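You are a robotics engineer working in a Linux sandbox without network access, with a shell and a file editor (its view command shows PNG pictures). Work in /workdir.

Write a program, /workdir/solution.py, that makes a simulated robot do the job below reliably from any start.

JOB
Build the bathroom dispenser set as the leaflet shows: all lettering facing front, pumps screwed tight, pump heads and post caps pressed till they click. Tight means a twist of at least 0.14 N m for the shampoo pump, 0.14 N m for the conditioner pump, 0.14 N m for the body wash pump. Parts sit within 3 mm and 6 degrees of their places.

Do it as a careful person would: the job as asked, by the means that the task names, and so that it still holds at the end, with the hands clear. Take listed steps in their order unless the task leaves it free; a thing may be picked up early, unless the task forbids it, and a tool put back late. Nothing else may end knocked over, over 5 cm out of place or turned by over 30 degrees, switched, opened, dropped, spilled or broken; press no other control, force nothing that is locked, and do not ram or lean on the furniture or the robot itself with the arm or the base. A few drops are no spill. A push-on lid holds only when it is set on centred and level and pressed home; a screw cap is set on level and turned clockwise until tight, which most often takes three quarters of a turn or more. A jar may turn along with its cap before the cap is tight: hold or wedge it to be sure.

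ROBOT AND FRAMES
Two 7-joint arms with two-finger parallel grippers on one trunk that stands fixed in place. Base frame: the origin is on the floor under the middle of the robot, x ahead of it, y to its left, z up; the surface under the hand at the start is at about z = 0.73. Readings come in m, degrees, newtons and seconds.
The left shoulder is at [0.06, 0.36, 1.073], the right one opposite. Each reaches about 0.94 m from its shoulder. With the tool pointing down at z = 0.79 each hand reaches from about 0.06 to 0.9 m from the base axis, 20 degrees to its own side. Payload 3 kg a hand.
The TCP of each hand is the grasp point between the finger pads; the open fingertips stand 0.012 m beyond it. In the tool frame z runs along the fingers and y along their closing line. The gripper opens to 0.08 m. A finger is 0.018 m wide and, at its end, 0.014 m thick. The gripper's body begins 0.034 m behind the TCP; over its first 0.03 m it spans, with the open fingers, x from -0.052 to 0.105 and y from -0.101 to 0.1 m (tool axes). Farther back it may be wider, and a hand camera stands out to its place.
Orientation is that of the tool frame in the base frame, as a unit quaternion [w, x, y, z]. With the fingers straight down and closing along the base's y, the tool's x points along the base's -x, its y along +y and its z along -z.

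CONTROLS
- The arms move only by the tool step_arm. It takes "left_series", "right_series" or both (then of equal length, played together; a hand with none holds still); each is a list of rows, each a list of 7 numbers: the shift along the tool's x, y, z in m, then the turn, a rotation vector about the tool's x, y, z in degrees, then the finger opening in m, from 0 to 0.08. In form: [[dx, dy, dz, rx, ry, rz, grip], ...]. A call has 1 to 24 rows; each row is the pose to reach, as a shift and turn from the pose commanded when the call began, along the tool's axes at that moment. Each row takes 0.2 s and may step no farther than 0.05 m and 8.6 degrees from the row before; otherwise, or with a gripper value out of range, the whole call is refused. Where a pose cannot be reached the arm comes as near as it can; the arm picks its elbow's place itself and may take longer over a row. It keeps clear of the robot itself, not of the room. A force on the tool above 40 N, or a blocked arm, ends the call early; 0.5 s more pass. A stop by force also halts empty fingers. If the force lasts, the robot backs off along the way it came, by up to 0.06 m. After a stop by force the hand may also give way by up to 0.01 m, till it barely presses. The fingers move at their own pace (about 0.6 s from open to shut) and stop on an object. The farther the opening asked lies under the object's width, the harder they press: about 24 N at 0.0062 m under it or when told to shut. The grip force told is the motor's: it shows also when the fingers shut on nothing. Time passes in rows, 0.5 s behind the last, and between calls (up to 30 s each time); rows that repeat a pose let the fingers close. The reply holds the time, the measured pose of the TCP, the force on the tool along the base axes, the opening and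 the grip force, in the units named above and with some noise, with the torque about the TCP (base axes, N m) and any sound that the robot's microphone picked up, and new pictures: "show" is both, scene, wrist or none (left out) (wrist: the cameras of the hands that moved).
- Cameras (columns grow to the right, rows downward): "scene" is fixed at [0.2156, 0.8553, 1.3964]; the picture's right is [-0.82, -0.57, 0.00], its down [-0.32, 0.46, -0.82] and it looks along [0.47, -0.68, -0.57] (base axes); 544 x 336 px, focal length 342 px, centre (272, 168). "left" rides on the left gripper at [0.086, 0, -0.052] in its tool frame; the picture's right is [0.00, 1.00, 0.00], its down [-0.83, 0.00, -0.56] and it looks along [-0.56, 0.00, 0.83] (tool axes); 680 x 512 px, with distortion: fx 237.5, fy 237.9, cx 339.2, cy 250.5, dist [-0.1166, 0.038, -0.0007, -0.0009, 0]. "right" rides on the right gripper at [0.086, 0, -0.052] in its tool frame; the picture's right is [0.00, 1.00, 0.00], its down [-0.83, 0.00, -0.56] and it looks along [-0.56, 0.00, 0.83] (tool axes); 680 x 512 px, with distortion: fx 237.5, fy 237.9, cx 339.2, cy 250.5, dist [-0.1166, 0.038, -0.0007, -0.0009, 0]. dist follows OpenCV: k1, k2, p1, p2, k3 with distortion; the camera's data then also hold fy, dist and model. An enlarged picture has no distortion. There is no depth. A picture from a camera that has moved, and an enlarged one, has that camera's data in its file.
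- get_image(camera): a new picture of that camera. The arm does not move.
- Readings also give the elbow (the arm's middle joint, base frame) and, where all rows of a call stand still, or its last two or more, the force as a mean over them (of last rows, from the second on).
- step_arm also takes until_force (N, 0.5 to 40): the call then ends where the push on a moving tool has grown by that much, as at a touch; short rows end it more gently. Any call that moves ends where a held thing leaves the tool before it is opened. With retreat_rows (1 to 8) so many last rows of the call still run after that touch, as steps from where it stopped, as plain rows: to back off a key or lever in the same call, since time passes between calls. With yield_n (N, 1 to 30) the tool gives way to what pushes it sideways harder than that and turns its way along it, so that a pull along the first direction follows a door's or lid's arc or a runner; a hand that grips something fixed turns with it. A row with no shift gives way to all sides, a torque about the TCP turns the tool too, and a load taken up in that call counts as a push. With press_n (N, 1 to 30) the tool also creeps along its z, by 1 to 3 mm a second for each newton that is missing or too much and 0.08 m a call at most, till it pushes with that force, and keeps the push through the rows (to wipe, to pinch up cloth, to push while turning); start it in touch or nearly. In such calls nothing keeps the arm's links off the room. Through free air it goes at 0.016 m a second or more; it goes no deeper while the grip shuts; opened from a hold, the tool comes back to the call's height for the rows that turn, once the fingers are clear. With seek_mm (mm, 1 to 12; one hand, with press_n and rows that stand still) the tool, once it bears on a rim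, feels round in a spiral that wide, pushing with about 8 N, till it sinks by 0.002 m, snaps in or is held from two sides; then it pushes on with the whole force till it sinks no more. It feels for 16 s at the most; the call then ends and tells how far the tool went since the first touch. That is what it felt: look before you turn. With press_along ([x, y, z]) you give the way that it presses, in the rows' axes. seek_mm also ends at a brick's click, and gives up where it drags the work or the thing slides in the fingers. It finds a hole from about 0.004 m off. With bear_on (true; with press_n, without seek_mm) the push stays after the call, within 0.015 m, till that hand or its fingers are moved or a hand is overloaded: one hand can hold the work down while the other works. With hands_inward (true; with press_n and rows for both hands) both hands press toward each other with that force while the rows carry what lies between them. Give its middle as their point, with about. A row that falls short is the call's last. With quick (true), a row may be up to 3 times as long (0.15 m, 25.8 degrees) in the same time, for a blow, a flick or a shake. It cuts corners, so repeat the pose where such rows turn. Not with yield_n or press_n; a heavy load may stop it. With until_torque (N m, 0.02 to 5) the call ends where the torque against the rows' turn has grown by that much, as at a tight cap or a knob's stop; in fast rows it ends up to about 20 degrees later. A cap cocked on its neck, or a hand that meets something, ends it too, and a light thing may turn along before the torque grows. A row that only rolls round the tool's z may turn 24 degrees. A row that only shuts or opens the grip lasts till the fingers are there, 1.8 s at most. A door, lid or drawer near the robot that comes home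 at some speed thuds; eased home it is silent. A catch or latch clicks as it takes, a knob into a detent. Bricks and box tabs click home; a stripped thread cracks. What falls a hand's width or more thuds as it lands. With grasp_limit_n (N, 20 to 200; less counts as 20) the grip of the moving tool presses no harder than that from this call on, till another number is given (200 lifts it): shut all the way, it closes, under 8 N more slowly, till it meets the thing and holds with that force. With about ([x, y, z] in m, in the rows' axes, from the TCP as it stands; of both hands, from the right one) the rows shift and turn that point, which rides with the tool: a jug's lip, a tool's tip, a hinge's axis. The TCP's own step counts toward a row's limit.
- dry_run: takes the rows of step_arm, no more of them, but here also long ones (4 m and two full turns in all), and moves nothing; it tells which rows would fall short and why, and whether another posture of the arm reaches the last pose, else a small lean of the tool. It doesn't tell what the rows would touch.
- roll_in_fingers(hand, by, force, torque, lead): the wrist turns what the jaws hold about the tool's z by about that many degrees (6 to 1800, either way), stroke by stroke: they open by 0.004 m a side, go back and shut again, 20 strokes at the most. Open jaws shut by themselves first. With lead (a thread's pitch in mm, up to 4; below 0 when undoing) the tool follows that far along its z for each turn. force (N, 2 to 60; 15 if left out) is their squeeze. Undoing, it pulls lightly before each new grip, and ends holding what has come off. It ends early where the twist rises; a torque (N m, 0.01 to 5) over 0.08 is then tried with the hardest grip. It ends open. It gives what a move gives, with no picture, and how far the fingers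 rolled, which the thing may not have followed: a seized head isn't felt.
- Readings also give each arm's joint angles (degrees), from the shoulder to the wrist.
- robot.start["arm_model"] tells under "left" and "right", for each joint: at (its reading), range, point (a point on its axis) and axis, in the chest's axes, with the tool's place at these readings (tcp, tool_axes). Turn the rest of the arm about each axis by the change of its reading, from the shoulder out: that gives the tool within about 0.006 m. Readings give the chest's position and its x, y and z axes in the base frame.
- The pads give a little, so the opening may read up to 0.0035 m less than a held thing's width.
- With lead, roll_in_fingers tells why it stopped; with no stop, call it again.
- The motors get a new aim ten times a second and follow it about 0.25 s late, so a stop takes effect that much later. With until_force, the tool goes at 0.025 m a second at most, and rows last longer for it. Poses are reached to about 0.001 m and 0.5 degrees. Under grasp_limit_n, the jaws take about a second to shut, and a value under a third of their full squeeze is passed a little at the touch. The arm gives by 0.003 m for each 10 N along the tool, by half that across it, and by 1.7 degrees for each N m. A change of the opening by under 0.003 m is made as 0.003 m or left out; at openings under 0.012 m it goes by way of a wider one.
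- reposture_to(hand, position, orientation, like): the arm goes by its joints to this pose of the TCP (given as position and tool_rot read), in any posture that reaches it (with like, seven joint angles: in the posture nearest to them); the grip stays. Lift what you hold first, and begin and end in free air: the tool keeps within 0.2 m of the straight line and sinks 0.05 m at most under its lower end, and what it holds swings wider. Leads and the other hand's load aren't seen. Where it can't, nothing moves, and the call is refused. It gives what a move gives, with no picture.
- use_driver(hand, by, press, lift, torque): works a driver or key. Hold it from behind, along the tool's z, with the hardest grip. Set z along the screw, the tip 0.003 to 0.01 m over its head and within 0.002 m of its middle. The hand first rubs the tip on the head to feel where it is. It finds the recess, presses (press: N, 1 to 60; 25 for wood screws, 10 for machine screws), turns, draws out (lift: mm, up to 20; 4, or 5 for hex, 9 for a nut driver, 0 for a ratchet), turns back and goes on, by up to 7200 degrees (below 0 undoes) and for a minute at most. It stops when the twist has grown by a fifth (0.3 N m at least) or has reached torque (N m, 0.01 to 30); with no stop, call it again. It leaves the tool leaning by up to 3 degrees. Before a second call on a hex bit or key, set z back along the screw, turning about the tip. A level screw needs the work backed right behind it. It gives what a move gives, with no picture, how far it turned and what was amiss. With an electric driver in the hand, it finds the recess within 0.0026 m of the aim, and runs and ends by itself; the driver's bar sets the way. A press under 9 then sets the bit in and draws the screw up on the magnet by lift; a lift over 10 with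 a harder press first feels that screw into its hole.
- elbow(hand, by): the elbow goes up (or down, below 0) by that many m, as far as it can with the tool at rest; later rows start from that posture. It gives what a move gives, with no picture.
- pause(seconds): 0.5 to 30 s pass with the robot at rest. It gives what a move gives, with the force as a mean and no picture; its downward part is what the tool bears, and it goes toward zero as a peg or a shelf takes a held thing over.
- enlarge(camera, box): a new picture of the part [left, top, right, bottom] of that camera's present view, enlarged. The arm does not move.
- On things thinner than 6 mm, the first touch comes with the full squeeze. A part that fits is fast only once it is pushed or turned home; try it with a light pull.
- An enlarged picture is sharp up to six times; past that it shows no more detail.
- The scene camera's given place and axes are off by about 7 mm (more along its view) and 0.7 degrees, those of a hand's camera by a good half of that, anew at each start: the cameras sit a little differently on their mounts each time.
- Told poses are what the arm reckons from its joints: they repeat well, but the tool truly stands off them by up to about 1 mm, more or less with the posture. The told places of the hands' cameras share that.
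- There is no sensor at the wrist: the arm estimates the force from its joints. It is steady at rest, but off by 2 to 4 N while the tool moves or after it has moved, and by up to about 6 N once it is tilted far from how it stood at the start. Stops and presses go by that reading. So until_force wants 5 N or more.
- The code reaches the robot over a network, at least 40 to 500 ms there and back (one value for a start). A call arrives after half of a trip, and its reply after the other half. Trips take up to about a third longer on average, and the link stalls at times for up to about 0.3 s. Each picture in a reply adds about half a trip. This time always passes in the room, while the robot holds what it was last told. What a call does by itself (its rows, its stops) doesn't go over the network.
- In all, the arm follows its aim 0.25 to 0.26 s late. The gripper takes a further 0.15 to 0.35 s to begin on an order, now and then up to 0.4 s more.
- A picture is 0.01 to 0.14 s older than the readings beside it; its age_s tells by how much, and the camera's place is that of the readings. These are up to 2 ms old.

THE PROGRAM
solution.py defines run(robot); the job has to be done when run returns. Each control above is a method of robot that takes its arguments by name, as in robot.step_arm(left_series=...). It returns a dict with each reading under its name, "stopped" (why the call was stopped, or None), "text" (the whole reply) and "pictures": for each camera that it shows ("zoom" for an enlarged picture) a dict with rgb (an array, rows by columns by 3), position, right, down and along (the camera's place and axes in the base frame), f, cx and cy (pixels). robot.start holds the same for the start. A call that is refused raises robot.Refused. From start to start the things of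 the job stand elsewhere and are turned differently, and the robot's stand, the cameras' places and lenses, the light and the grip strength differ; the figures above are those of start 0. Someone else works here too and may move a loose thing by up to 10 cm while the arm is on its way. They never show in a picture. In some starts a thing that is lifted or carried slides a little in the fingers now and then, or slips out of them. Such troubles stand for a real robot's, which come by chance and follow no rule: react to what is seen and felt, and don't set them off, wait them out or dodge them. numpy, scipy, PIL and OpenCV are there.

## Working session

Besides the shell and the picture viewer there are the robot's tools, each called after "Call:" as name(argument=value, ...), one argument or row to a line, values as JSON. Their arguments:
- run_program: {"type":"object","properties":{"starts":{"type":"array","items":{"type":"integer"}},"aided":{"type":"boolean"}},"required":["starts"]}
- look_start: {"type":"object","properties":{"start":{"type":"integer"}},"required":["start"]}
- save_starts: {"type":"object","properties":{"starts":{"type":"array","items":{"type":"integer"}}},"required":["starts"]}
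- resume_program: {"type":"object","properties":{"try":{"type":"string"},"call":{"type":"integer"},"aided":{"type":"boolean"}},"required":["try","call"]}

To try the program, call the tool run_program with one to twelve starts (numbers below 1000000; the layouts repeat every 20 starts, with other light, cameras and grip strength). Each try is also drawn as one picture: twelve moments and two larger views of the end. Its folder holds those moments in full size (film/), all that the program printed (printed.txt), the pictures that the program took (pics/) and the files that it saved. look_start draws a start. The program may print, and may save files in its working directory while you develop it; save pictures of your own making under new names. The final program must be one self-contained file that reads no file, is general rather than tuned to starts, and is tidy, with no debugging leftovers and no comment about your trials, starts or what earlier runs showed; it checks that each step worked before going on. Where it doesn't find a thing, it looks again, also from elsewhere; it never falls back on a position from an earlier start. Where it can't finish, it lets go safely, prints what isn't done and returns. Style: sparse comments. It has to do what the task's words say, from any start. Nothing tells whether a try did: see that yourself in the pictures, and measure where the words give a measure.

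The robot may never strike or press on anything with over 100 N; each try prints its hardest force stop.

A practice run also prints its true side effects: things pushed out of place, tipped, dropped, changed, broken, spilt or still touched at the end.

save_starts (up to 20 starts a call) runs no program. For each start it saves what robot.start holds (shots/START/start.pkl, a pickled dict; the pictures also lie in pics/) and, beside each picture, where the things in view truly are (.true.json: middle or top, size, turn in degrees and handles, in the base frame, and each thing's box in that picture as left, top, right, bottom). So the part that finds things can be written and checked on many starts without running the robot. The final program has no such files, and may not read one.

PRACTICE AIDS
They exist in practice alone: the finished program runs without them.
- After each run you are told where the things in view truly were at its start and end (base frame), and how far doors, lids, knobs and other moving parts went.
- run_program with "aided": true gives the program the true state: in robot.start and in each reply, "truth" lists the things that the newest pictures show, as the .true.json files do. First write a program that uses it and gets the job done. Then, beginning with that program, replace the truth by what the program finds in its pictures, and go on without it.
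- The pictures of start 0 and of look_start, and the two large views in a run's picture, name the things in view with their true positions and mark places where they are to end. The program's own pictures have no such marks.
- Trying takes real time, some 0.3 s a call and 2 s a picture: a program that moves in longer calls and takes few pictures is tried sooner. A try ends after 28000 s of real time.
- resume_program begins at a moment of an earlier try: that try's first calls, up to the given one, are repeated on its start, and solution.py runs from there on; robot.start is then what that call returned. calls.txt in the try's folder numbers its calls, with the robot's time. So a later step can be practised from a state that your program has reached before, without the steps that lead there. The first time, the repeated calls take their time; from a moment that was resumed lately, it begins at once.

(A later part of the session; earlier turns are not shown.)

```bash
cd /workdir/dev; cat p5_bench.py
```

```text
# ---------------------------------------------------------------- the bench: what is where, and how to get there

CLOSE = (2, 1.5, 1, 0.7, 0.5)


class Bench:
    ROOM = 20 * MM

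    def __init__(self, robot):
        self.robot, self.level = robot, 0.73
        self.arms = [Arm(robot, 'right'), Arm(robot, 'left')]
        self.stand = Stand('stand', DARK)
        names, xs = ('shampoo', 'conditioner', 'body wash'), (-PITCH, 0, PITCH)
        self.bottles = [Bottle(f'{n} bottle', c, mm(x, POCKET_Y, SEAT))
                        for n, c, x in zip(names, (BROWN, GREEN, LIGHT), xs)]
        self.bar = Bar('lock bar', LIGHT, mm(0, POCKET_Y, POST_TOP))
        self.caps = [Cap(f'{n} post cap', DARK, mm(x, POCKET_Y, CAP_SEAT))
                     for n, x in (('left', -POST_X), ('right', POST_X))]
        self.pump_rack, self.plate_rack = PumpRack('pump rack', WOOD), PlateRack('plate rack', WOOD)
        self.pumps = [Pump(f'{n} pump', c, mm(x, POCKET_Y, PUMP_SEAT), host, self.pump_rack)
                      for n, c, x, host in zip(names, (GOLD, DARK, SILVER), xs, self.bottles)]
        self.heads = [Head(f'{n} pump head', c, mm(x, POCKET_Y, HEAD_SEAT), host)
                      for n, c, x, host in zip(names, (GOLD, DARK, SILVER), xs, self.pumps)]
        self.plates = [kind(f'{n} name plate', c, mm(x, SLOT_Y, SEAT), None, self.plate_rack)
                       for kind, n, c, x in zip((Plate, MiddlePlate, Plate), names, (BROWN, GREEN, LIGHT), xs)]
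        self.bar_rest = BarRest('rest', WOOD)
        self.parts = [*self.bottles, self.bar, *self.caps, *self.pumps, *self.heads, *self.plates[::2], self.plates[1]]
        self.things = [self.pump_rack, self.stand, *self.bottles, self.plate_rack, self.bar, *self.heads, *self.caps,
                       *self.pumps, *self.plates, self.bar_rest]
        self.table = self.table_size = self.leaflet = None
        self.fixtures, self.views, self.surveys, self.stale = [], [], 0, True

    # ---- room

    def standing(self, *but):
        held = [arm.load for arm in self.arms]
        return [t for t in self.things if t.pose is not None and t not in (*but, *held)]

    def solids(self, *but):
        return self.fixtures + [t.solid() for t in self.standing(*but)]

    def fallen(self, part):
        if not (part.rests and part.loose()) or part.pose is None:
            return False
        return tilt_of(part.pose) > 5 or part.pose[2, 3] > self.level + 4 * MM

    def gaps(self, balls, T, solids, most=ROOM):
        return np.array([shape.gap(balls, inv(O) @ T, most) for shape, O in solids])

    def is_free(self, arm, T, gap):
        return arm.slack(T) > 0 and self.gaps(arm.balls(), T, self.solids()).min() > gap

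    def on_table(self, P, margin):
        return (np.abs(apply(inv(self.table), P))[..., :2] < self.table_size * MM / 2 - margin).all()

    def move_stand(self, T):
        """Notes a new pose of the stand and of what is on it."""
        for part in self.parts:
            if part.seated:
                part.pose = T @ inv(self.stand.pose) @ part.pose
        self.stand.pose = T

    def ceiling(self):
        """A height over all loose things, wherever they may have been moved."""
        tops = [apply(T, shape.corners())[:, 2].max() for shape, T in self.solids()[len(self.fixtures):]]
        return max([self.level + 0.14] + tops) + 0.012

    def route(self, arm, start, goal, balls, solids, floor, care=0.7):
        """The lowest way from start to goal that keeps clear and crosses above floor, as poses to pass, or None.
        The last three are its way down from that height. Near the ends it keeps the share care of their clearance."""
        ends = [(care * self.gaps(balls, T, solids, 0.03) - 1.5 * MM, T[:2, 3]) for T in (start, goal)]
        widening = 0.2 * care * (np.arange(len(solids)) > 0)

        def clear(T):
            needs = [gaps + widening * np.linalg.norm(T[:2, 3] - place) for gaps, place in ends]
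            return (self.gaps(balls, T, solids) >= np.minimum(np.minimum(*needs), 0.75 * self.ROOM)).all()

        def above_floor(T):
            return raised(T, max(0, floor - apply(T, balls[:, :3])[:, 2].min()))

        for lift, out in itertools.product(np.arange(0, 0.3, 0.02), (0, 0.08)):
            a, d = start @ frame(-EZ * out), goal @ frame(-EZ * out)
            b, c = (raised(T, max(above_floor(a)[2, 3], above_floor(d)[2, 3]) + lift - T[2, 3]) for T in (a, d))
            middle, across = (b + c)[:3, 3] / 2, unit(np.cross(EZ, (c - b)[:3, 3]))
            pivots = [c[:3, 3], b[:3, 3], middle - 0.05 * EX] if apart(b, c)[1] > 20 else []
            if arm.load and not floor and not out:
                pivots += [p for p in middle + np.outer((0.09, -0.09, 0.18, -0.18), across) if self.on_table(p, 0.07)]
            for turn in [[]] + [[frame(p, b[:3, :3]), frame(p, c[:3, :3])] for p in pivots]:
                vias = [arm.within_reach(T) for T in (a, b, *turn, c, above_floor(d), d)] + [goal]
                path = [T for p, q in zip([start] + vias, vias) for T in arm.line(p, q, 0.02, eased=False)]
                if all(arm.slack(T) > 0 for T in turn) and all(clear(T) for T in path[::-4] + path):
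                    return vias
        return None

    def move(self, arm, goal, low=False):
        """Goes to goal over the top of all loose things, or low between them, and feels its way down."""
        floor, step = (0.0, 0.025) if low else (self.ceiling(), 0.045)
        routes = (self.route(arm, arm.aim, goal, arm.balls(), self.solids(), floor, care) for care in (0.7, 0.35, 0.1))
        vias = next(filter(None, routes), None)
        if vias is None:
            raise Trouble(f'no clear way for the {arm.side} arm')
        if vias[-3][2, 3] - goal[2, 3] < 0.01:
            return arm.go(*vias, step=step)
        arm.go(*vias[:-2], step=step)
        if arm.feel(*vias[-2:], step=0.012, force=10):
            raise Trouble(f'the {arm.side} hand met something on its way down')

    def clearing(self, arm, T):
        """A pose over T where the arm has room to change its posture."""
        lift = self.ceiling() + 0.07 - apply(T, arm.balls()[:, :3])[:, 2].min()
        return arm.within_reach(raised(T, max(lift, 0)), 0.3)

    def come_out(self, arm):
        """Brings an elbow that has swung aside back; leaves a cramped place away from the shoulder first."""
        if arm.swung(90 if arm.load else 50) and not (arm.load and arm.load.low and not arm.elbow_out):
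            outward = arm.within_reach(raised(arm.aim, 0.02), 0.32)
            if arm.elbow_out and self.is_free(arm, outward, 0.008):
                self.move(arm, outward, low=True)
            self.move(arm, self.clearing(arm, arm.aim))
            arm.unwind()

    def park(self, arm):
        if not arm.parked():
            self.come_out(arm)
            self.move(arm, arm.home)
            arm.unwind()

    def travel(self, arm, goal, low=False, then=None):
        """Parks the other arm and goes to goal, with the elbow swung out if the pose that comes then needs it."""
        self.park(next(other for other in self.arms if other is not arm))
        self.come_out(arm)
        if then is not None and arm.cramped(then):
            self.move(arm, self.clearing(arm, goal))
            arm.reposture(arm.aim, ELBOW_OUT)
        self.move(arm, goal, low)

    def viewpoints(self, arm, point, distance, off):
        """Free poses from which the hand's camera sees the point."""
        poses = [arm.within_reach(arm.facing(point, distance, yaw, 0, off)) for yaw in range(0, 360, 15)]
        return [T for T in poses if arm.would_see(T, point) and self.is_free(arm, T, 0.75 * self.ROOM)]

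    # ---- surveying

    def survey(self):
        """Pictures of the table from each hand, from other places than the last time."""
        stops = (500, 450), (720, 420), (720, 140), (500, 110), (420, 290)
        dx, dy, yaw = ((0, 0, 0), (-40, 50, 20), (-20, -50, -20))[self.surveys % 3]
        self.views, self.surveys = [], self.surveys + 1
        for arm in self.arms:
            arm.opening = 0.08
            for x, y in stops:
                self.travel(arm, arm.within_reach(mm(x + dx, arm.sign * (y + dy), 1090, arm.sign * yaw) @ DOWN))
                arm.unwind()
                self.views.append(arm.look(box=[120, 0, 560, 330]))
            if arm.fingers is None:
                arm.lens.table = table_tint(self.views[-len(stops):], self.level)
                arm.sight_fingers()

    def look_round(self):
        """Surveys the table, up to three times while something is missing, and notes where each thing is."""
        for _ in range(3):
            self.survey()
            if all(arm.calibrated for arm in self.arms):
                self.find_stand()
            else:
                self.take_stock([self.pump_rack, self.stand])
                if self.stand.pose is None:
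                    raise Trouble('the stand was not found')
                for arm in self.arms[::-1]:
                    self.calibrate(arm)
            self.take_stock([t for t in self.things if t.loose() and t is not self.stand])
            if all(t.pose is not None for t in self.things if t.loose()):
                break
        self.stale = False

    def find_stand(self):
        """Finds the stand, with what is on it, in the survey pictures."""
        whole, T = Shape(3).include(STAND, ZERO), self.stand.pose
        for part in self.parts:
            if part.seated:
                whole.include(part.shape, part.goal[:3, 3])
        if T is None:
            T = self.plan([]).find(self.stand)
            if T is None:
                raise Trouble('the stand was not found')
        views, best = nearest(self.views, T[:3, 3], 4), (T, 0.0)
        for span, turns_tried, step in ((8, (-4, -2, 0, 2, 4), 2), (115, range(-60, 61, 4), 4)):
            guesses = [T @ mm(yaw=a + back) for a in turns_tried for back in (0, 180)[:1 + (self.stand.pose is None)]]
            fits = [fit(whole, G, views, reach=(4, 3, 2, 1.5)) for _, G in search(whole, guesses, views, span, step, keep=3)]
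            best = max(best, *fits, key=lambda pair: pair[1])
            note('found', self.stand, *best)
            if best[1] > 0.75:
                break
        if best[1] < 0.55:
            if not any(part.seated for part in self.parts):
                self.stand.pose = None
            raise Trouble('the stand was not found')
        self.move_stand(best[0])

    def plan(self, sought):
        """The plan of the table's open part, less the things that are not sought."""
        plan = Plan(self.views, self.level)
        if self.table is None:
            self.table, self.table_size = plan.find_table()
        plan.open = plan.inside(self.table @ mm(-35), *(self.table_size - (76, 6)))
        if self.leaflet is None:
            self.leaflet = plan.find_leaflet()
        if self.leaflet is not None:
            plan.open &= ~plan.inside(self.leaflet @ mm(0, 150), 432, 308)
        self.furnish()
        for solid in self.fixtures[1:]:
            plan.explain(*solid)
        for thing in self.standing(*sought):
            plan.explain(*thing.solid(), thing.colour)
        return plan

    def take_stock(self, things):
        """Finds these things in the survey pictures."""
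        plan, moved = self.plan(things), []
        for thing in things:
            T = plan.find(thing)
            if T is not None and not thing.is_at(T):
                note('found', thing, T)
                moved += [thing, *self.note_move(plan, thing, T)]
            for item in (thing, *self.kept_in(thing)):
                if item.pose is not None:
                    plan.explain(*item.solid(), item.colour)
        for thing in moved:
            if thing.face:
                thing.fronts = thing.likenesses()
                for view in self.views:
                    self.read_faces(thing, view)

    def furnish(self):
        """The table's top, which runs on into its neighbours, the wall behind it and the leaflet."""
        length, width = self.table_size
        self.table[2, 3] = self.level
        self.fixtures = [(Shape(1000).box(0, 0, -40, 0, length, 3 * width), self.table),
                         (Shape(1000).box(length / 2 + 50, 0, 0, 900, 100, 3 * width), self.table)]
        if self.leaflet is not None:
            self.fixtures.append((LEAFLET, self.leaflet @ LEAFLET_LEAN))

    def kept_in(self, rack):
        return [part for part in self.parts if part.rack is rack and part.pose is not None]

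    def note_move(self, plan, thing, T):
        """Notes the thing's pose and that of what comes with it. Returns the parts that are new."""
        old, thing.pose = thing.pose, T
        if thing is self.bar and self.bar_rest.pose is None:
            self.bar_rest.pose = raised(T, self.level - T[2, 3])
        if not thing.slots:
            return []
        if old is not None:
            thing.pose = min(twins(T, 180), key=lambda P: apart(P, old)[1])
            for part in self.kept_in(thing):
                part.pose = thing.pose @ inv(old) @ part.pose
            return []
        found, pumps = plan.find_in(thing), thing is self.pump_rack
        first = found.pop(np.argmax([t[0] - t[1] if pumps else t[0] for _, t in found]))
        found.sort(key=lambda pair: pair[1][2 if pumps else 0])
        for part, (P, _) in zip(self.pumps if pumps else self.plates, [first] + found):
            part.pose = P
        return self.kept_in(thing)

    def calibrate(self, arm):
        """Works out how the hand's camera sits, from its fingers and three sides of the stand."""
        middle = apply(self.stand.pose, 0.03 * EZ)
        poses = self.viewpoints(arm, middle, 0.27, 15)
        views = []
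        for roll in (-45, 45, 120):
            self.travel(arm, min(poses, key=lambda T: abs(arm.roll(T) - arm.sign * roll)))
            arm.unwind()
            views.append(arm.look(apply(self.stand.pose, STAND.corners(0.005))))
        T = search(STAND, [self.stand.pose @ mm(yaw=a + d) for a in (0, 180) for d in (-2, 0, 2)], views, 8, 2)[0][1]
        sight = Sight(STAND, T, views, (1, 1, 0.003, 0, 0, 1))
        refine([arm.fingers, sight], (4, 4, 3, 3, 2, 2, 1.5, 1, 0.7), arm.lens)
        sight.views = views + [v for v in self.views if v.lens is arm.lens]
        refine([arm.fingers, sight], (2, 1.5, 1.2, 0.8, 0.6, 0.5), arm.lens)
        note(f'calibrated {arm.side}', self.stand, sight.pose, sight.share, np.round(arm.lens.error * 1000, 1))
        if sight.share < 0.4:
            raise Trouble('the stand does not look as expected')
        self.stand.pose, self.level, arm.calibrated = sight.pose, sight.pose[2, 3], True

    # ---- looking closely

    def sight(self, arm, thing, spread, spans, enough, least):
        """The thing's pose in a close picture, sought ever wider till enough of its outline shows, and the picture."""
        others, best = self.solids(thing)[1:], (None, 0.0, None)
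        if arm.load:
            others.append((arm.load.shape, arm.pose @ arm.held))
        turnable = bool(thing.outline) or self.fallen(thing)
        spread = np.array(spread) * (1, 1, 1, 1, 1, turnable)
        for span in spans:
            T, view = thing.pose, arm.look(apply(thing.pose, thing.shape.corners((span + 2) * MM)))
            if span:
                step = min(3, 0.17 / thing.shape.bounds[1][0])
                count = round((7 + span / 4) / step) * turnable
                guesses = [spun(T, k * step) for k in range(-count, count + 1)]
                T = search(thing.shape, guesses, [view], span, 1 + span / 40, others)[0][1]
            T, share = fit(thing.shape, T, [view], spread, CLOSE, others)
            note('sight', thing, T, share)
            if share > best[1] + 0.03:
                best = T, share, view
            if best[1] > enough:
                break
        if best[1] < least:
            raise Trouble(f'the {thing.name} is not where it was')
        return best[::2]

    def locate(self, arm, thing):
        """Looks whether the thing is where it was, and notes its exact pose. Returns the picture."""
        thing.pose, view = self.sight(arm, thing, (1, 1, 4e-4, 0, 0, 1), (8, 24), 0.68, 0.42)
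        return view

    def examine(self, part):
        """Looks from three sides how a part lies that may have tumbled."""
        middle, others = apply(part.pose, part.grasps[0].pose[:3, 3] * EZ), self.solids(part)[1:]
        options = [(arm, T) for arm in self.arms for distance in (0.22, 0.3)
                   for T in self.viewpoints(arm, middle, distance, 5) if not hidden(middle[None], arm.eye(T), others)]
        self.views = []
        while options and len(self.views) < 3:
            arm, T = min(options, key=lambda pair: pair[1][2, 3] + apart(pair[0].aim, pair[1])[0] / 5)
            arm.opening = 0.08
            self.travel(arm, T)
            self.views.append(arm.look(middle + 0.05 * CUBE))
            options = [pair for pair in options if apart(pair[1], T)[1] > 50]
        if self.views:
            part.pose = None
            self.take_stock([part])

    def read_faces(self, thing, view):
        """Rules out blank faces as the thing's front, and turns its pose to the likeliest of the others."""
        others, fronts = self.solids(thing)[1:], [thing.pose @ F for F in thing.fronts]
        for T in fronts:
            quality = faces(view.eye(), thing.face, T, others) * view.scale(T[:3, 3])
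            if len(fronts) > 1 and quality > 330 and view.shows(face_points(thing.face, T).reshape(-1, 3)).all():
                contrast = lettering(view, thing.face, T)
                note('face', thing, T, contrast, quality)
                if contrast > 0.035:
                    fronts = [T]
                elif contrast < 0.018:
                    fronts = [P for P in fronts if P is not T]
        thing.pose = min(fronts, key=lambda T: apart(T, self.stand.pose)[1])
        thing.fronts = [inv(thing.pose) @ T for T in fronts]

    def find_front(self, thing):
        """Looks round the thing till its lettered face is known, or known to be turned to the table."""
        been = []
        while len(thing.fronts) > 1 and any((thing.pose @ F)[2, 1] < 0.3 for F in thing.fronts):
            middle, others = apply(thing.pose, EZ * MM * np.mean(thing.face[2:])), self.solids(thing)[1:]

            def worth(option):
                arm, T = option
                seen = [faces(arm.eye(T), thing.face, thing.pose @ F, others) for F in thing.fronts]
                return np.minimum(seen, 0.35).sum() - abs(arm.roll(T)) / 1e4 - apart(arm.aim, T)[0] / 20

            options = [(arm, T) for arm in self.arms for distance in (0.2, 0.28)
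                       for T in self.viewpoints(arm, middle, distance, -10) if all(apart(T, B)[1] > 20 for B in been)]
            if not options or len(been) > 4:
                raise Trouble(f'the lettering of the {thing.name} was not seen')
            arm, T = max(options, key=worth)
            been.append(T)
            arm.opening = 0.08
            self.travel(arm, T)
            self.read_faces(thing, self.locate(arm, thing))
```

```bash
cd /workdir/dev; cat p6_plan.py
```

```text
# ---------------------------------------------------------------- planning

OPEN_TO_TAKE, OPEN_TO_LEAVE = 12 * MM, 8 * MM
Way = collections.namedtuple('Way', 'cost arm grasp start goal')


def poses_at(part, spot, postures):
    return [spot @ mm(yaw=yaw) @ P for P in postures for yaw in turns(360 if tilt_of(P) > 5 else part.symmetry, 30)]


class Planner(Bench):
    def awkwardness(self, arm, part, T, grasp, lift, play, solids):
        """How near taking or leaving the part at T comes to a limit or a solid; infinite if it can't be done."""
        tool = T @ grasp.pose
        lifted = raised(tool, lift * MM)
        slack = min(arm.slack(tool), arm.slack(lifted))
        if slack < 0:
            return np.inf
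        hand, gaps, hover = hand_skin(round(grasp.width + play, 3)), np.inf, arm.hover(tool)
        solids = [solid for solid in solids if not (part.drop and solid[0] is part.shape)] + [(part.shape, T)]
        for P in (tool, (tool + hover) / 2, hover, lifted):
            gaps = np.minimum(gaps, self.gaps(hand, P, solids, 5 * MM))
            if gaps.min() < 0.3 * MM:
                return np.inf
        return (np.maximum(1 - gaps / (4 * MM), 0) ** 2).sum() + 1.5 * max(1 - slack, 0) ** 2 + arm.cramped(tool)

    def easiest(self, arm, part, T, grasp, lift, play, solids):
        """The least awkward of the poses that are the same as T to the part, with its awkwardness."""
        best, facing = (np.inf, T), 0.0 if part.symmetry else wrap(yaw_of(self.stand.pose) + 90)
        for P in sorted(twins(T, part.symmetry), key=lambda P: abs(wrap(closing_yaw(P @ grasp.pose) - facing))):
            best = min(best, (self.awkwardness(arm, part, P, grasp, lift, play, solids), P), key=lambda pair: pair[0])
            if best[0] < 0.1:
                break
        return best

    def choose(self, part, start, goal, solids=None, enough=0.0, takes=None):
        """The best way to bring the part from start to goal with one grasp; takes keeps what is known of start."""
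        solids, takes = solids or self.solids(part), {} if takes is None else takes
        best, goals = Way(np.inf, None, None, start, goal), twins(goal, part.symmetry)
        arms = sorted(self.arms, key=lambda arm: arm.stretch(start @ DOWN))
        for grasp, arm in itertools.product(part.grasps + part.rescues * bool(tilt_of(start) > 5), arms):
            dislike = grasp.dislike + 0.4 * part.tries[arm, grasp]
            take, P = takes.get((arm, grasp), (0.0, None))
            if dislike + take + 0.05 < best.cost > enough and any(arm.slack(T @ grasp.pose) > 0 for T in goals):
                if P is None:
                    take, P = takes[arm, grasp] = self.easiest(arm, part, start, grasp, part.draw, OPEN_TO_TAKE, solids)
                if dislike + take + 0.05 < best.cost:
                    leave, Q = self.easiest(arm, part, goal, grasp, part.depth + 12, OPEN_TO_LEAVE, solids)
                    best = min(best, Way(dislike + take + leave, arm, grasp, P, Q), key=lambda way: way.cost)
        return best

    def small_parts(self, but):
        """The loose parts that may be set aside for the sake of this one."""
        parts = self.caps + self.heads + (self.bottles if self.fallen(but) else [])
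        return [t for t in parts if t is not but and t.pose is not None and not t.seated and not self.fallen(t)]

    def in_the_way(self, part):
        """The small parts to be set aside so that the hand gets at this one."""
        cost, small = self.choose(part, part.pose, part.pose, enough=2).cost, self.small_parts(part)
        way = self.choose(part, part.pose, part.pose, self.solids(part, *small), enough=0.5)
        if way.cost + 2.5 >= cost:
            return []
        alone, *beside = [self.awkwardness(way.arm, part, way.start, way.grasp, part.draw, OPEN_TO_TAKE, solids)
                          for solids in [[]] + [[t.solid()] for t in small]]
        return [t for t, awkward in zip(small, beside) if awkward > alone + 0.3]

    def place_of(self, part, stand=None):
        """Where the part is to be let go."""
        T = (self.stand.pose if stand is None else stand) @ part.goal
        if part.host and part.host.seated:
            T[:2, 3] = part.host.pose[:2, 3]
        return raised(T, part.drop * MM)

    def rehearse(self, stand):
        """How awkward the whole job would be with the stand at this pose."""
        poses = {thing: thing.pose for thing in self.things if thing.pose is not None} | {self.stand: stand}
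        total = 0.0
        for part in self.parts:
            goal = self.place_of(part, stand)
            start = poses.pop(part, goal)
            solids = self.fixtures + [(thing.shape, T) for thing, T in poses.items()]
            cost = np.inf
            for T in twins(start, part.outline) if part.face else [start]:
                if cost > 0.7:
                    cost = min(cost, self.choose(part, T, goal, solids, enough=0.7).cost)
            if cost > 2 and part.lies:
                solids = self.fixtures + [(thing.shape, T) for thing, T in poses.items() if thing not in self.small_parts(part)]
                cost = min(cost, 2 + sum(self.choose(part, T, T, solids, enough=0.7).cost for T in (start, goal)))
            total, poses[part] = total + np.clip(cost - 0.7, 0, 10), stand @ part.goal
        return total

    def free_spots(self, thing, poses, margin):
        """How far the thing's footprint would be from all else at each pose; zero off the table."""
        others = [t for t in self.things if t is not thing and t.pose is not None]
        P = np.concatenate([apply(t.pose, t.shape.balls[:, :3]) for t in others])
        radii = np.concatenate([t.shape.balls[:, 3] for t in others])
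        if self.leaflet is not None:
            foot = apply(self.leaflet, np.arange(-0.21, 0.211, 0.01)[:, None] * EX)
            P, radii = np.concatenate([P, foot]), np.concatenate([radii, np.full(len(foot), 0.01)])
        middle, half = thing.shape.bounds
        room = []
        for T in poses:
            beyond = np.maximum(np.abs(apply(inv(T), P) - middle) - half, 0)[:, :2]
            room.append(self.on_table(apply(T, thing.shape.corners()), margin) * (np.linalg.norm(beyond, axis=1) - radii).min())
        return np.array(room)

    def carrying_cost(self, T):
        """How awkward it is to bring the stand to T, and how high it has to be lifted for that."""
        way = self.choose(self.stand, self.stand.pose, T, enough=0.8)
        if way.arm is None:
            return np.inf
        start, goal = (raised(P @ way.grasp.pose, self.stand.draw * MM) for P in (way.start, way.goal))
        balls = loaded_hand(way.grasp.width, STAND, inv(way.grasp.pose))
        vias = self.route(way.arm, start, goal, balls, self.solids(self.stand), 0.0)
        return np.inf if vias is None else way.cost + (max(P[2, 3] for P in vias) - start[2, 3]) * (30 + abs(way.grasp.pose[0, 3]) * 1e4)

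    def spot_for_stand(self):
        """The cost of the best pose in which the stand faces the robot and both hands can work on it, and that pose."""
        here = self.stand.pose
        poses = [here] + [mm(x, y, self.level / MM, yaw) for x in range(440, 701, 20) for y in range(-160, 161, 20)
                          for yaw in range(-150, -29, 10)]
        room = self.free_spots(self.stand, poses, 0.02)
        costs = np.array([(wrap(yaw_of(T) + 90) / 50) ** 2 + ((T[0, 3] - 0.52) / 0.13) ** 2 + (T[1, 3] / 0.15) ** 2
                          + 2 * apart(T, here)[0] for T in poses]) + 3 * np.maximum(1 - room / 0.05, 0) ** 2
        costs[1:][room[1:] < 0.012] = np.inf
        costs[0] -= 1.0
        best, tried = (np.inf, here), []
        for k in np.argsort(costs):
            T = poses[k]
            if costs[k] + 0.5 >= best[0] or len(tried) > (11 if best[0] < 10 else 24):
                break
            if all(apart(T, O)[0] > 0.035 or apart(T, O)[1] > 15 for O in tried):
                tried.append(T)
                cost = costs[k] + (self.carrying_cost(T) if k else 0.0)
                if cost + 0.3 < best[0]:
                    total = self.rehearse(T)
                    note('spot', self.stand, T, costs[k], room[k], cost - costs[k], total)
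                    best = min(best, (cost + total, T), key=lambda pair: pair[0])
        return best

    def bottles_in_the_way(self):
        """The bottles to be set aside so that the stand can be turned, and the stand's spot."""
        poses = {bottle: bottle.pose for bottle in self.bottles if bottle.pose is not None}
        cost, spot = self.spot_for_stand()
        near = sorted(poses, key=lambda bottle: apart(bottle.pose, self.stand.pose)[0])
        aside = []
        for count, bottle in enumerate(near, 1):
            if cost < 4 or apart(bottle.pose, self.stand.pose)[0] > 0.25:
                break
            bottle.pose = None
            without = self.spot_for_stand()
            if without[0] + 1.5 * (count - len(aside)) < cost:
                (cost, spot), aside = without, near[:count]
        for bottle, T in poses.items():
            bottle.pose = T
        return aside, spot

    def spots_between(self, part, goal, wished, away_from=()):
        """Free places on the table from which a hand gets to the part and to goal; the handiest and roomiest first."""
        def reached(A, B):
            return any(max(arm.stretch(A), arm.stretch(B)) < reach for arm in self.arms)

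        def tool_at(T):
            return frame(apply(T, part.grasps[0].pose[:3, 3])) @ DOWN

        start, end = tool_at(part.pose), tool_at(goal)
        reach = max(0.69, *(min(arm.stretch(T) for arm in self.arms) + 0.001 for T in (start, end)))
        spots = [mm(x, y, self.level / MM) for x in range(400, 781, 20) for y in range(-420, 481, 30)]
        spots = [T for T in spots if reached(start, tool_at(T)) and reached(tool_at(T), end)
                 and all(apart(T, O)[0] > 0.21 for O in away_from)]
        room = self.free_spots(part, spots, 0.03)
        costs = [apart(T, part.pose)[0] + 2 * max(T[0, 3] - 0.62, 0) + 8 * max(wished - r, 0) for T, r in zip(spots, room)]
        return [spots[k] for k in np.argsort(costs) if room[k] > 0.02][:15]

    def edge_spots(self, part):
        """Free places so near the table's front edge that the hand's camera can hang down before it."""
        spots = [self.table @ mm(60 - self.table_size[0] / 2, y) for y in range(-360, 361, 30)]
        room = self.free_spots(part, spots, 0.02)
        costs = [apart(T, part.pose)[0] + 8 * max(0.06 - r, 0) for T, r in zip(spots, room)]
        return [spots[k] for k in np.argsort(costs) if room[k] > 0.015]

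    def best_stop(self, part, spots, onward, postures=(np.eye(4),), most=np.inf):
        """The cost of the best pose at one of the spots, and that pose.
        onward gives the poses that may follow it; getting to one of them counts for no more than most."""
        solids, takes, best = self.solids(part), {}, (np.inf, None)
        plain = self.choose(part, part.pose, part.pose, solids, 0.3, takes).cost
        for spot in spots:
            if best[0] <= 1.5 + plain / 2 + self.fallen(part):
                break
            for T in poses_at(part, spot, postures):
                if self.gaps(part.shape.balls, T, solids[1:]).min() < 0.01 or not self.on_table(apply(T, part.shape.corners()), 0.02):
                    continue
                cost = self.choose(part, part.pose, T, solids, 0.3, takes).cost
                if cost + 0.1 < best[0]:
                    known, rest = {}, most
                    for goal in onward(spot):
                        if rest > 0.5:
                            rest = min(rest, self.choose(part, T, goal, solids, 0.3, known).cost)
                    best = min(best, (cost + rest, T), key=lambda pair: pair[0])
        return best

    def stopover(self, part, goal, away_from=()):
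        """A free pose on the table by which the part can get to goal."""
        T = self.best_stop(part, self.spots_between(part, goal, 0.06, away_from), lambda _: [goal])[1]
        if T is None:
            raise Trouble(f'no way was found to bring the {part.name} to its place')
        return T

    def righting(self, part):
        """Where to set a fallen part down a quarter turn nearer to upright, or where to lay it first for that.
        None for a part that does not stand on the table and can go straight to its place."""
        goal, up = self.place_of(part), part.pose[2, :3]
        now = max(part.rests, key=lambda P: max(T[2, :3] @ up for T in twins(P, part.symmetry)))
        better = [P for P in part.rests if abs(tilt_of(P) + 90 - max(tilt_of(now), 90)) < 5]
        spots, edge = self.spots_between(part, goal, 0.12), self.edge_spots(part) if part.rescues else []
        T = self.best_stop(part, spots + edge, lambda _: [goal], better, 4)[1]
        cost = self.choose(part, part.pose, goal if T is None else T).cost if T is not None or not better else np.inf
        if cost > 2.5:
            def onward(spot):
                return [P for at in edge or [spot] for P in poses_at(part, at, better)] or [goal]

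            detour, P = self.best_stop(part, spots, onward, [now])
            if detour + 0.7 < cost:
                return P
        if not np.isfinite(cost):
            raise Trouble(f'no way was found to stand the {part.name} up')
        return T
```

```bash
cd /workdir/dev; cat p7_job.py
```

```text
# ---------------------------------------------------------------- the job

def fit_in_hand(part, T, view, others):
    """The pose of a held part that was at T and may have slid, tipped or rolled, and the share of its outline that shows."""
    def merit(pair):
        D = inv(T) @ pair[0]
        return pair[1] - min(0.19, 0.06 * tilt_of(D)) - min(0.13, 0.05 * abs(yaw_of(D)))

    jaws, turn = mm(*view.tool[:3, 3] / MM, closing_yaw(view.tool)), 0.02 * bool(part.outline)
    angles, guesses = range(-12, 13, 3), [(T, 2e-3)]
    rolls = angles if part.outline and view.opening < 0.03 else [0]
    for pitches, yaws, tip, keep in (([0], rolls, 2e-3, 2), (angles, [0], 0.02, 3)):
        slid = [jaws @ mm(z=z, pitch=pitch) @ inv(jaws) @ T @ mm(yaw=yaw)
                for z in np.arange(-22, 6) for pitch in pitches for yaw in yaws]
        guesses += [(G, tip) for _, G in search(part.shape, slid, [view], 0, 1.5, others, keep)]
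    fits = [fit(part.shape, G, [view], (1e-4, 7e-4, 2e-3, tip / 3, tip, turn), CLOSE, others, jaws) for G, tip in guesses]
    note('holdfits', None, None, *[f'{s:.2f}/{tilt_of(inv(T) @ G):.1f}/{yaw_of(inv(T) @ G):.1f}' for G, s in fits])
    return max(fits, key=merit)


class Job(Planner):

    # ---- taking and leaving

    def take(self, part, goal):
        """Looks at the part from close by and grips it in a way that suits goal. Returns the arm."""
        way = self.choose(part, part.pose, goal)
        if way.arm is None:
            raise Trouble(f'the {part.name} is out of reach')
        arm, grasp, part.pose = way.arm, way.grasp, way.start
        note('pick', part, part.pose, arm.side, way.cost, show(grasp.pose), round(arm.roll(part.pose @ grasp.pose)))
        part.tries[arm, grasp] += 1
        arm.opening, tool = grasp.width + OPEN_TO_TAKE, part.pose @ grasp.pose
        self.travel(arm, arm.hover(tool), then=tool)
        self.locate(arm, part)
        flat = apply(part.pose, part.shape.corners())[:, 2].max() < self.level + 6 * MM
        tool = raised(part.pose @ grasp.pose, -3 * MM * flat)
        if arm.feel(tool @ frame(-0.025 * EZ), tool) and apart(arm.pose, tool)[0] >= 6 * MM * flat:
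            raise Trouble(f'the fingers met something on the way to the {part.name}')
        if flat:
            arm.play([arm.pose] * 3)
            note('flat', None, None, np.round((arm.pose - tool)[:3, 3] / MM, 1), np.round(arm.force, 1))
        arm.grip(0)
        note('gripped', None, None, arm.width * 1000, arm.squeeze)
        if not -0.004 < arm.width - grasp.width < 0.002:
            raise Trouble(f'the {part.name} was not gripped')
        arm.load, arm.held = part, inv(grasp.pose) if flat else inv(arm.pose) @ part.pose
        arm.source = part.pose, part.rack, part.seated
        return arm

    def pick(self, part, goal):
        arm = self.take(part, goal)
        lift = part.depth + 10 if part.seated or self.fallen(part) else part.draw
        part.rack, part.seated = None, False
        arm.go(raised(arm.aim, lift * MM), step=0.02)
        return arm

    def let_go(self, arm):
        """Opens the fingers and draws back."""
        part, arm.load = arm.load, None
        part.pose = arm.pose @ arm.held
        arm.grip(arm.width + OPEN_TO_LEAVE + MM)
        arm.go(arm.hover(arm.aim))

    def check_hold(self, arm):
        """Looks how the part lies in the fingers: as it did, or slid and tipped."""
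        part, T = arm.load, arm.pose @ arm.held
        view, others = arm.look(apply(T, part.shape.corners(0.012))), self.solids()[1:]
        note('HOLD', part, T, view, others, arm.pose)
        found, share = fit_in_hand(part, T, view, others)
        note('sight', part, found, share, 'hold', show(inv(T) @ found))
        if share < 0.4:
            raise Trouble(f'the {part.name} does not lie in the fingers as it should')
        arm.held = inv(arm.pose) @ found

    def leaving_pose(self, arm, goal):
        """Of the poses that are the same as goal to the held part, the best one to leave it in."""
        part = arm.load
        grasp = Grasp(0, inv(arm.held), arm.width)
        cost, T = self.easiest(arm, part, goal, grasp, part.depth + 12, OPEN_TO_LEAVE, self.solids())
        if not np.isfinite(cost):
            raise Trouble(f'the {part.name} cannot be left there as it is held')
        return T

    def set_down(self, arm, goal, slot=False):
        """Leaves the held part at goal, on the table or in a slot."""
        part = arm.load
        over = raised(goal, (max(part.draw, part.depth) + 5) * MM)
        self.travel(arm, over @ inv(arm.held), part.low, goal @ inv(arm.held))
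        if part is not self.stand:
            with contextlib.suppress(Trouble):
                self.check_hold(arm)
        over, tool = over @ inv(arm.held), goal @ inv(arm.held)
        if arm.feel(raised(over, -0.003), raised(tool, 0.01 if slot else 0.004), force=8 + max(0, -arm.force[2])):
            down = not slot and arm.pose[2, 3] < tool[2, 3] + 0.012
        else:
            down = self.lower(arm, tool, 10, 3) if slot else not arm.play([tool] * 4)
        if not down:
            arm.go(over)
            raise Trouble(f'something is in the way of the {part.name}')
        self.let_go(arm)
        part.pose = goal

    def shift(self, part, goal):
        """Sets the part down elsewhere on the table."""
        arm = self.pick(part, goal)
        self.set_down(arm, self.leaving_pose(arm, goal))
        self.locate(arm, part)
        part.tries.clear()

    def set_up_stand(self):
        aside, spot = self.bottles_in_the_way()
        for bottle in aside:
            self.find_front(bottle)
            self.shift(bottle, self.stopover(bottle, spot @ bottle.goal, (spot, self.stand.pose)))
        if spot is not self.stand.pose:
            self.shift(self.stand, spot)

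    # ---- putting a part in

    def check_stand(self, arm, part):
        """Looks where the stand is, and the part that takes this one."""
        self.move_stand(self.sight(arm, self.stand, (2e-3, 2e-3, 1e-3, 0, 0, 0.01), (0, 16), 0.72, 0.5)[0])
        if part.host:
            part.host.pose = self.sight(arm, part.host, (1e-3, 1e-3, 0, 0, 0, 0), (0, 3), 0.5, 0.4)[0]

    def bears(self, arm, T, poses=()):
        """Goes by the poses to T. Returns whether something keeps the hand from getting down there."""
        if arm.play([*poses, T, T, T]):
            raise Trouble(f'the {arm.side} hand met too much force')
        note('bears', None, None, np.round((arm.pose[:3, 3] - T[:3, 3]) / MM, 1), np.round(arm.force, 1), len(poses))
        return arm.pose[2, 3] - T[2, 3] > 1.4 * MM

    def lower(self, arm, seat, height, snug):
        """Lowers the held part by light steps, and taps round for the way in where it lands on a rim."""
        for up in np.linspace(height, 0, int(np.ceil(height / 2.6)) + 1)[1:]:
            T = raised(seat, up * MM)
            if self.bears(arm, T):
                if arm.pose[2, 3] - seat[2, 3] < snug * MM:
                    break
                T = raised(T, arm.pose[2, 3] - T[2, 3] - 2.8 * MM)
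                for radius in (0.7, 1.3, 1.9, 2.5):
                    angles = np.linspace(0, 2 * np.pi, int(8 * radius) + 2)
                    taps = [mm(radius * np.cos(a), radius * np.sin(a), z) @ T for a in angles for z in (1.5, 0)]
                    if not self.bears(arm, T, taps):
                        break
                else:
                    return False
        return True

    def insert(self, arm, part):
        """Brings the held part over its place, looks and lowers it. Returns whether it went in."""
        goal = self.leaving_pose(arm, self.place_of(part))
        spin, over = inv(self.place_of(part)) @ goal, raised(goal, (part.depth - part.drop + 12) * MM) @ inv(arm.held)
        beside = [arm.within_reach(frame(self.stand.pose[:3, :3] @ (0, way * part.aside * MM, up)) @ over)
                  for up in (0.0, 0.04, 0.09) for way in (-1, 1)]
        free = [T for T in beside if part.aside and self.is_free(arm, T, 0.012)]
        self.travel(arm, min(free or [over], key=lambda T: 5 * T[2, 3] + apart(T, arm.aim)[0]), part.low)
        self.check_hold(arm)
        self.check_stand(arm, part)
        if tilt_of(arm.pose @ arm.held) > 5:
            self.leaving_pose(arm, self.place_of(part))
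        place = self.place_of(part) @ spin @ inv(arm.held)
        over = raised(place, (part.depth - part.drop + 12) * MM)
        height = (part.rim or part.depth) - part.drop + 2.5
        if free:
            self.move(arm, over, low=True)
        if arm.feel(raised(over, -0.006), raised(place, height * MM)):
            return False
        inside = self.lower(arm, raised(place, part.proud * MM), height - part.proud, max(1.8, part.snug - part.drop))
        if inside and part.drop:
            arm.play([arm.pose] * 3)
        return inside

    def withdraw(self, arm):
        """Tries the held part with a light pull and draws it out of its place unless it is fast. Returns whether it came."""
        part, start = arm.load, arm.pose
        arm.play([start] * 3)
        if arm.feel(raised(start, 0.01), step=0.002):
            arm.go(start)
            return False
        over = raised(self.place_of(part), (part.depth - part.drop + 12) * MM) @ inv(arm.held)
        arm.feel(raised(arm.aim, max(0, over[2, 3] - arm.aim[2, 3])))
        return True

    def press(self, arm):
        """Pushes down till it clicks. Returns whether it did, or at least holds against a pull."""
        for _ in range(9):
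            if 'snap' in arm.sounds or arm.force[2] > 30:
                break
            arm.play([raised(arm.aim, -3 * MM)] * 3)
            note('pressed', None, None, f'{arm.pose[2, 3] / MM:.1f}', np.round(arm.force, 1), arm.sounds)
        arm.play([arm.pose] * 4)
        return 'snap' in arm.sounds or not self.withdraw(arm)

    def free_turn(self, arm, T, way):
        """How far the hand can turn from T: clockwise for way 1, back for -1."""
        solids = self.solids(*self.pumps)
        for angle in range(8, 320, 8):
            P = T @ mm(yaw=way * angle)
            if abs(arm.roll(T) - way * angle) > 146 or self.gaps(arm.balls(), P, solids).min() < MM:
                return angle - 8
        return 312

    def regrip(self, arm, T):
        """Lets go of the collar and takes it anew at T, with the hand turned back."""
        arm.grip(arm.width + 7 * MM)
        back = raised(T, 0.016) @ mm(yaw=-self.free_turn(arm, raised(T, 0.016), -1))
        arm.go(raised(arm.aim, 0.016), back, raised(back, -0.016))
        arm.grip(0)

    def screw(self, arm, part):
        """Turns the pump till the twist stops the hand three times running. Returns whether it did."""
        arm.play([raised(arm.pose, -2.5 * MM)] * 2)
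        arm.load, part.pose = None, arm.pose @ arm.held
        home = (self.stand.pose @ part.goal)[2, 3]
        stops, turned = 0, 0.0
        for _ in range(16):
            room = self.free_turn(arm, arm.aim, 1)
            if room < (48 if turned else 16):
                self.regrip(arm, frame(part.pose[:3, 3] + 15 * MM * EZ, arm.aim[:3, :3]))
                room = self.free_turn(arm, arm.aim, 1)
            start = arm.aim
            strokes = [start @ mm(z=a * LEAD / 360, yaw=a) for a in range(8, room + 1, 8)]
            stopped = arm.play(strokes + strokes[-1:], until_torque=0.3)
            angle = arm.roll(start) - arm.roll(arm.pose)
            turned += angle
            part.pose[2, 3] = max(home, part.pose[2, 3] - angle * LEAD / 360 * MM)
            stops = 0 if not stopped else stops + 1 if angle < 45 else 1
            note('turned', None, None, turned, f'{arm.pose[2, 3] / MM:.1f}', np.round(arm.force, 1), stops)
            if stops == 3 or turned > 1500:
                break
        arm.load, arm.held = part, inv(arm.pose) @ part.pose
        return stops == 3

    def set_upright(self, arm, plate, side, extra):
        """Pushes a plate upright, and extra mm on, with the shut fingertips; side is 1 if it leans to the rear, else -1."""
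        contact, height = (mm(9, 0, 5), 28) if side > 0 else (mm(-9, 0, 12), 25)

        def tips(y, z):
            return self.stand.pose @ plate.goal @ mm(0, side * y, height + z, 90, -33) @ DOWN @ inv(contact)

        arm.grip(0)
        self.travel(arm, tips(10, 12), then=tips(10, 0))
        arm.feel(tips(10, 0), tips(2 - extra, 0), step=0.002)
        arm.go(tips(7, 0), tips(7, 12), step=0.005)
        arm.go(arm.hover(arm.aim))
        arm.opening = 0.08

    def inspect_plate(self, arm, plate):
        """How a plate leans in its slot, seen from steeply above; None if it is not there."""
        place = self.stand.pose @ plate.goal
        poses = [T for distance in (0.24, 0.28, 0.32) for T in self.viewpoints(arm, place[:3, 3], distance, 15)
                 if apply(inv(place), arm.eye(T))[1] < -0.01]
        if poses:
            self.travel(arm, min(poses, key=lambda T: T[2, 3] + apart(T, arm.aim)[1] / 3000))
        self.check_stand(arm, plate)
        place = self.stand.pose @ plate.goal
        top = overhang(arm.look(apply(place, PLATE.corners(0.005))), place)
        note('overhang', plate, None, top, np.round(apply(inv(place), arm.eye(arm.pose)) / MM), true_of(plate, place))
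        return None if top is None else frame(0.0036 * EZ, rot(-EX * np.arctan2(top, 24.4))) @ mm(z=-3.6)

    def inspect(self, arm, part):
        """How the part sits against its place, seen from here or else from other sides; None if it is not there."""
        if part in self.plates:
            return self.inspect_plate(arm, part)
        place, been = self.stand.pose @ part.goal, [arm.aim]
        spread = (2e-3, 2e-3, 2e-3, 0, 0, 0.05 * bool(part.outline))
        while True:
            view, others = arm.look(apply(place, part.shape.corners(0.005))), self.solids(part)[1:]
            fits = [fit(part.shape, raised(place, z * MM), [view], spread, CLOSE, others) for z in (0, 4, 8)]
            T, share = max(fits, key=lambda pair: pair[1] - 20 * (pair[0][2, 3] - place[2, 3]))
            note('sight', part, T, share, 'placed', show(inv(place) @ T), *[f'{s:.2f}' for G, s in fits])
            if share > 0.45:
                return inv(place) @ T
            poses = [P for P in self.viewpoints(arm, apply(place, part.shape.bounds[0]), 0.2, 0)
                     if all(apart(P, B)[1] > 25 for B in been)]
            if len(been) == 3 or not poses:
                return None
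            been.append(min(poses, key=lambda P: arm.eye(P) @ place[:3, 1]))
            self.travel(arm, been[-1])

    def confirm(self, arm, part):
        """Looks whether the part sits in its place, and sets a leaning plate upright."""
        D = self.inspect(arm, part)
        for extra in (0.5, 1.5, 0.0, 2.5):
            if part in self.plates and D is not None and tilt_of(D) > 4.5:
                self.set_upright(arm, part, np.sign(D[1, 2]), extra)
                D = self.inspect(arm, part)
        part.seated = D is not None
        part.pose = self.stand.pose @ part.goal @ D if part.seated else None
        part.done = part.seated and np.linalg.norm(D[:3, 3]) < 3 * MM and apart(D, frame())[1] < 6
        if not part.done:
            raise Trouble(f'the {part.name} does not sit in its place')

    def fetch(self, part):
        """Picks the part up to suit its place, by way of the table if one grasp will not do. Returns the arm."""
        if part.falls and part.tries and part.loose() and part.pose is not None:
            self.examine(part)
        if part.pose is None:
            raise Trouble(f'the {part.name} was not found')
        for other in self.in_the_way(part):
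            self.shift(other, self.stopover(other, self.place_of(other), [part.pose]))
        for _ in range(7):
            if part in self.plates or not self.fallen(part):
                self.find_front(part)
            stop = self.righting(part) if self.fallen(part) else None
            if stop is None:
                break
            self.shift(part, stop)
        else:
            raise Trouble(f'the {part.name} could not be stood up')
        goal = self.place_of(part)
        cost = self.choose(part, part.pose, goal).cost
        if part.lies and not part.seated and cost > 2:
            detour, T = self.best_stop(part, self.spots_between(part, goal, 0.06), lambda _: [goal])
            if detour < cost:
                self.shift(part, T)
        return self.pick(part, goal)

    def fasten(self, arm, part):
        return self.screw(arm, part) if isinstance(part, Pump) else not part.proud or self.press(arm)

    def install(self, part):
        arm = self.take(part, part.pose) if part.seated and part.proud else self.fetch(part)
        for _ in range(3):
            arm.sounds = ''
            part.seated = part.seated or self.insert(arm, part) or not self.withdraw(arm)
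            if part.seated and part in self.pumps and tilt_of(arm.pose) < 170:
                self.let_go(arm)
                arm = self.take(part, part.pose)
            if part.seated and self.fasten(arm, part):
                break
            part.seated = part.seated and not self.withdraw(arm)
        else:
            raise Trouble(f'the {part.name} did not go in')
        self.let_go(arm)
        self.confirm(arm, part)
        if part is self.plates[1]:
            for plate in self.plates[::2]:
                self.confirm(arm, plate)

    # ---- after trouble

    def over(self, arm, T):
        """Whether what the hand holds, or has just held, is right above T."""
        return np.linalg.norm((arm.pose @ arm.held - T)[:2, 3]) < 0.008

    def trace(self, arm):
        """Looks whether a part that slipped out has dropped into its place, or back to where it came from."""
        part, arm.lost, places = arm.lost, None, [arm.source]
        if part is not self.stand:
            places.append((raised(self.place_of(part), (part.proud - part.drop) * MM), None, True))
        places = [place for place in places if self.over(arm, place[0])]
        arm.grip(0.06)
        for part.pose, part.rack, part.seated in places:
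            with contextlib.suppress(Trouble):
                return self.locate(arm, part)
        part.pose, part.rack, part.seated = None, None, False

    def get_clear(self, arm):
        """Parks the hand, and by the arm's joints where a straight way fails."""
        try:
            self.park(arm)
        except Trouble:
            with contextlib.suppress(Trouble):
                if arm.feel(self.clearing(arm, arm.aim), step=0.012, force=15):
                    return
            arm.reposture(arm.home)

    def put_back(self, arm):
        part, (pose, rack, seated) = arm.load, arm.source
        if rack is self.plate_rack:
            off_slot = apply(inv(rack.pose), pose[:3, 3])[1]
            pose = frame(-off_slot * (abs(off_slot) > 2.5 * MM) * rack.pose[:3, 1]) @ pose
        if not part.low:
            self.get_clear(arm)
        self.set_down(arm, pose, bool(rack or seated))
        part.rack, part.seated = rack, seated

    def back_off(self, arm):
        """Frees the hand and parks it. A part that is in its place stays there; any other goes back."""
        part = arm.load
        if part in self.parts and not part.seated and self.over(arm, self.place_of(part)):
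            part.seated = not self.withdraw(arm)
        if part and part.seated:
            self.let_go(arm)
        elif part:
            self.put_back(arm)
        elif not arm.parked():
            if arm.lost:
                self.trace(arm)
            elif arm.squeeze > 4:
                arm.grip(arm.width + OPEN_TO_LEAVE)
            with contextlib.suppress(Trouble):
                arm.feel(arm.hover(arm.aim), step=0.012, force=15)
        self.get_clear(arm)

    def abandon(self, arm):
        """Lowers what the hand still holds onto the freest part of the table."""
        part = arm.load
        spots = [mm(x, arm.sign * y, self.level / MM) for x in range(440, 701, 40) for y in range(0, 401, 40)]
        spot = spots[self.free_spots(part, spots, 0.03).argmax()]
        self.travel(arm, frame(spot[:3, 3] + 0.15 * EZ, arm.aim[:3, :3]))
        arm.feel(raised(arm.aim, -0.14), force=8 + max(0, -arm.force[2]))
        self.let_go(arm)

    # ---- the whole

    def persist(self, step, *args):
        """Takes the step; after any trouble backs off, looks round and tries anew."""
        for left in range(5, -1, -1):
            try:
                if self.stale:
                    for arm in sorted(self.arms, key=Arm.parked) if self.surveys else ():
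                        self.back_off(arm)
                    self.look_round()
                return step(*args)
            except (Trouble, self.robot.Refused) as trouble:
                print(f'Trouble: {trouble}.')
                self.stale = True
                if not left:
                    raise

    def build(self):
        self.persist(self.set_up_stand)
        self.assemble()

    def assemble(self):
        for _ in range(2):
            for part in self.parts:
                if not part.done:
                    self.persist(self.install, part)

    def finish(self):
        """Leaves the hands empty and clear."""
        for arm in sorted(self.arms, key=Arm.parked) * 2:
            with contextlib.suppress(Trouble, self.robot.Refused):
                self.back_off(arm)
            with contextlib.suppress(Trouble, self.robot.Refused):
                if arm.load:
                    self.abandon(arm)
```

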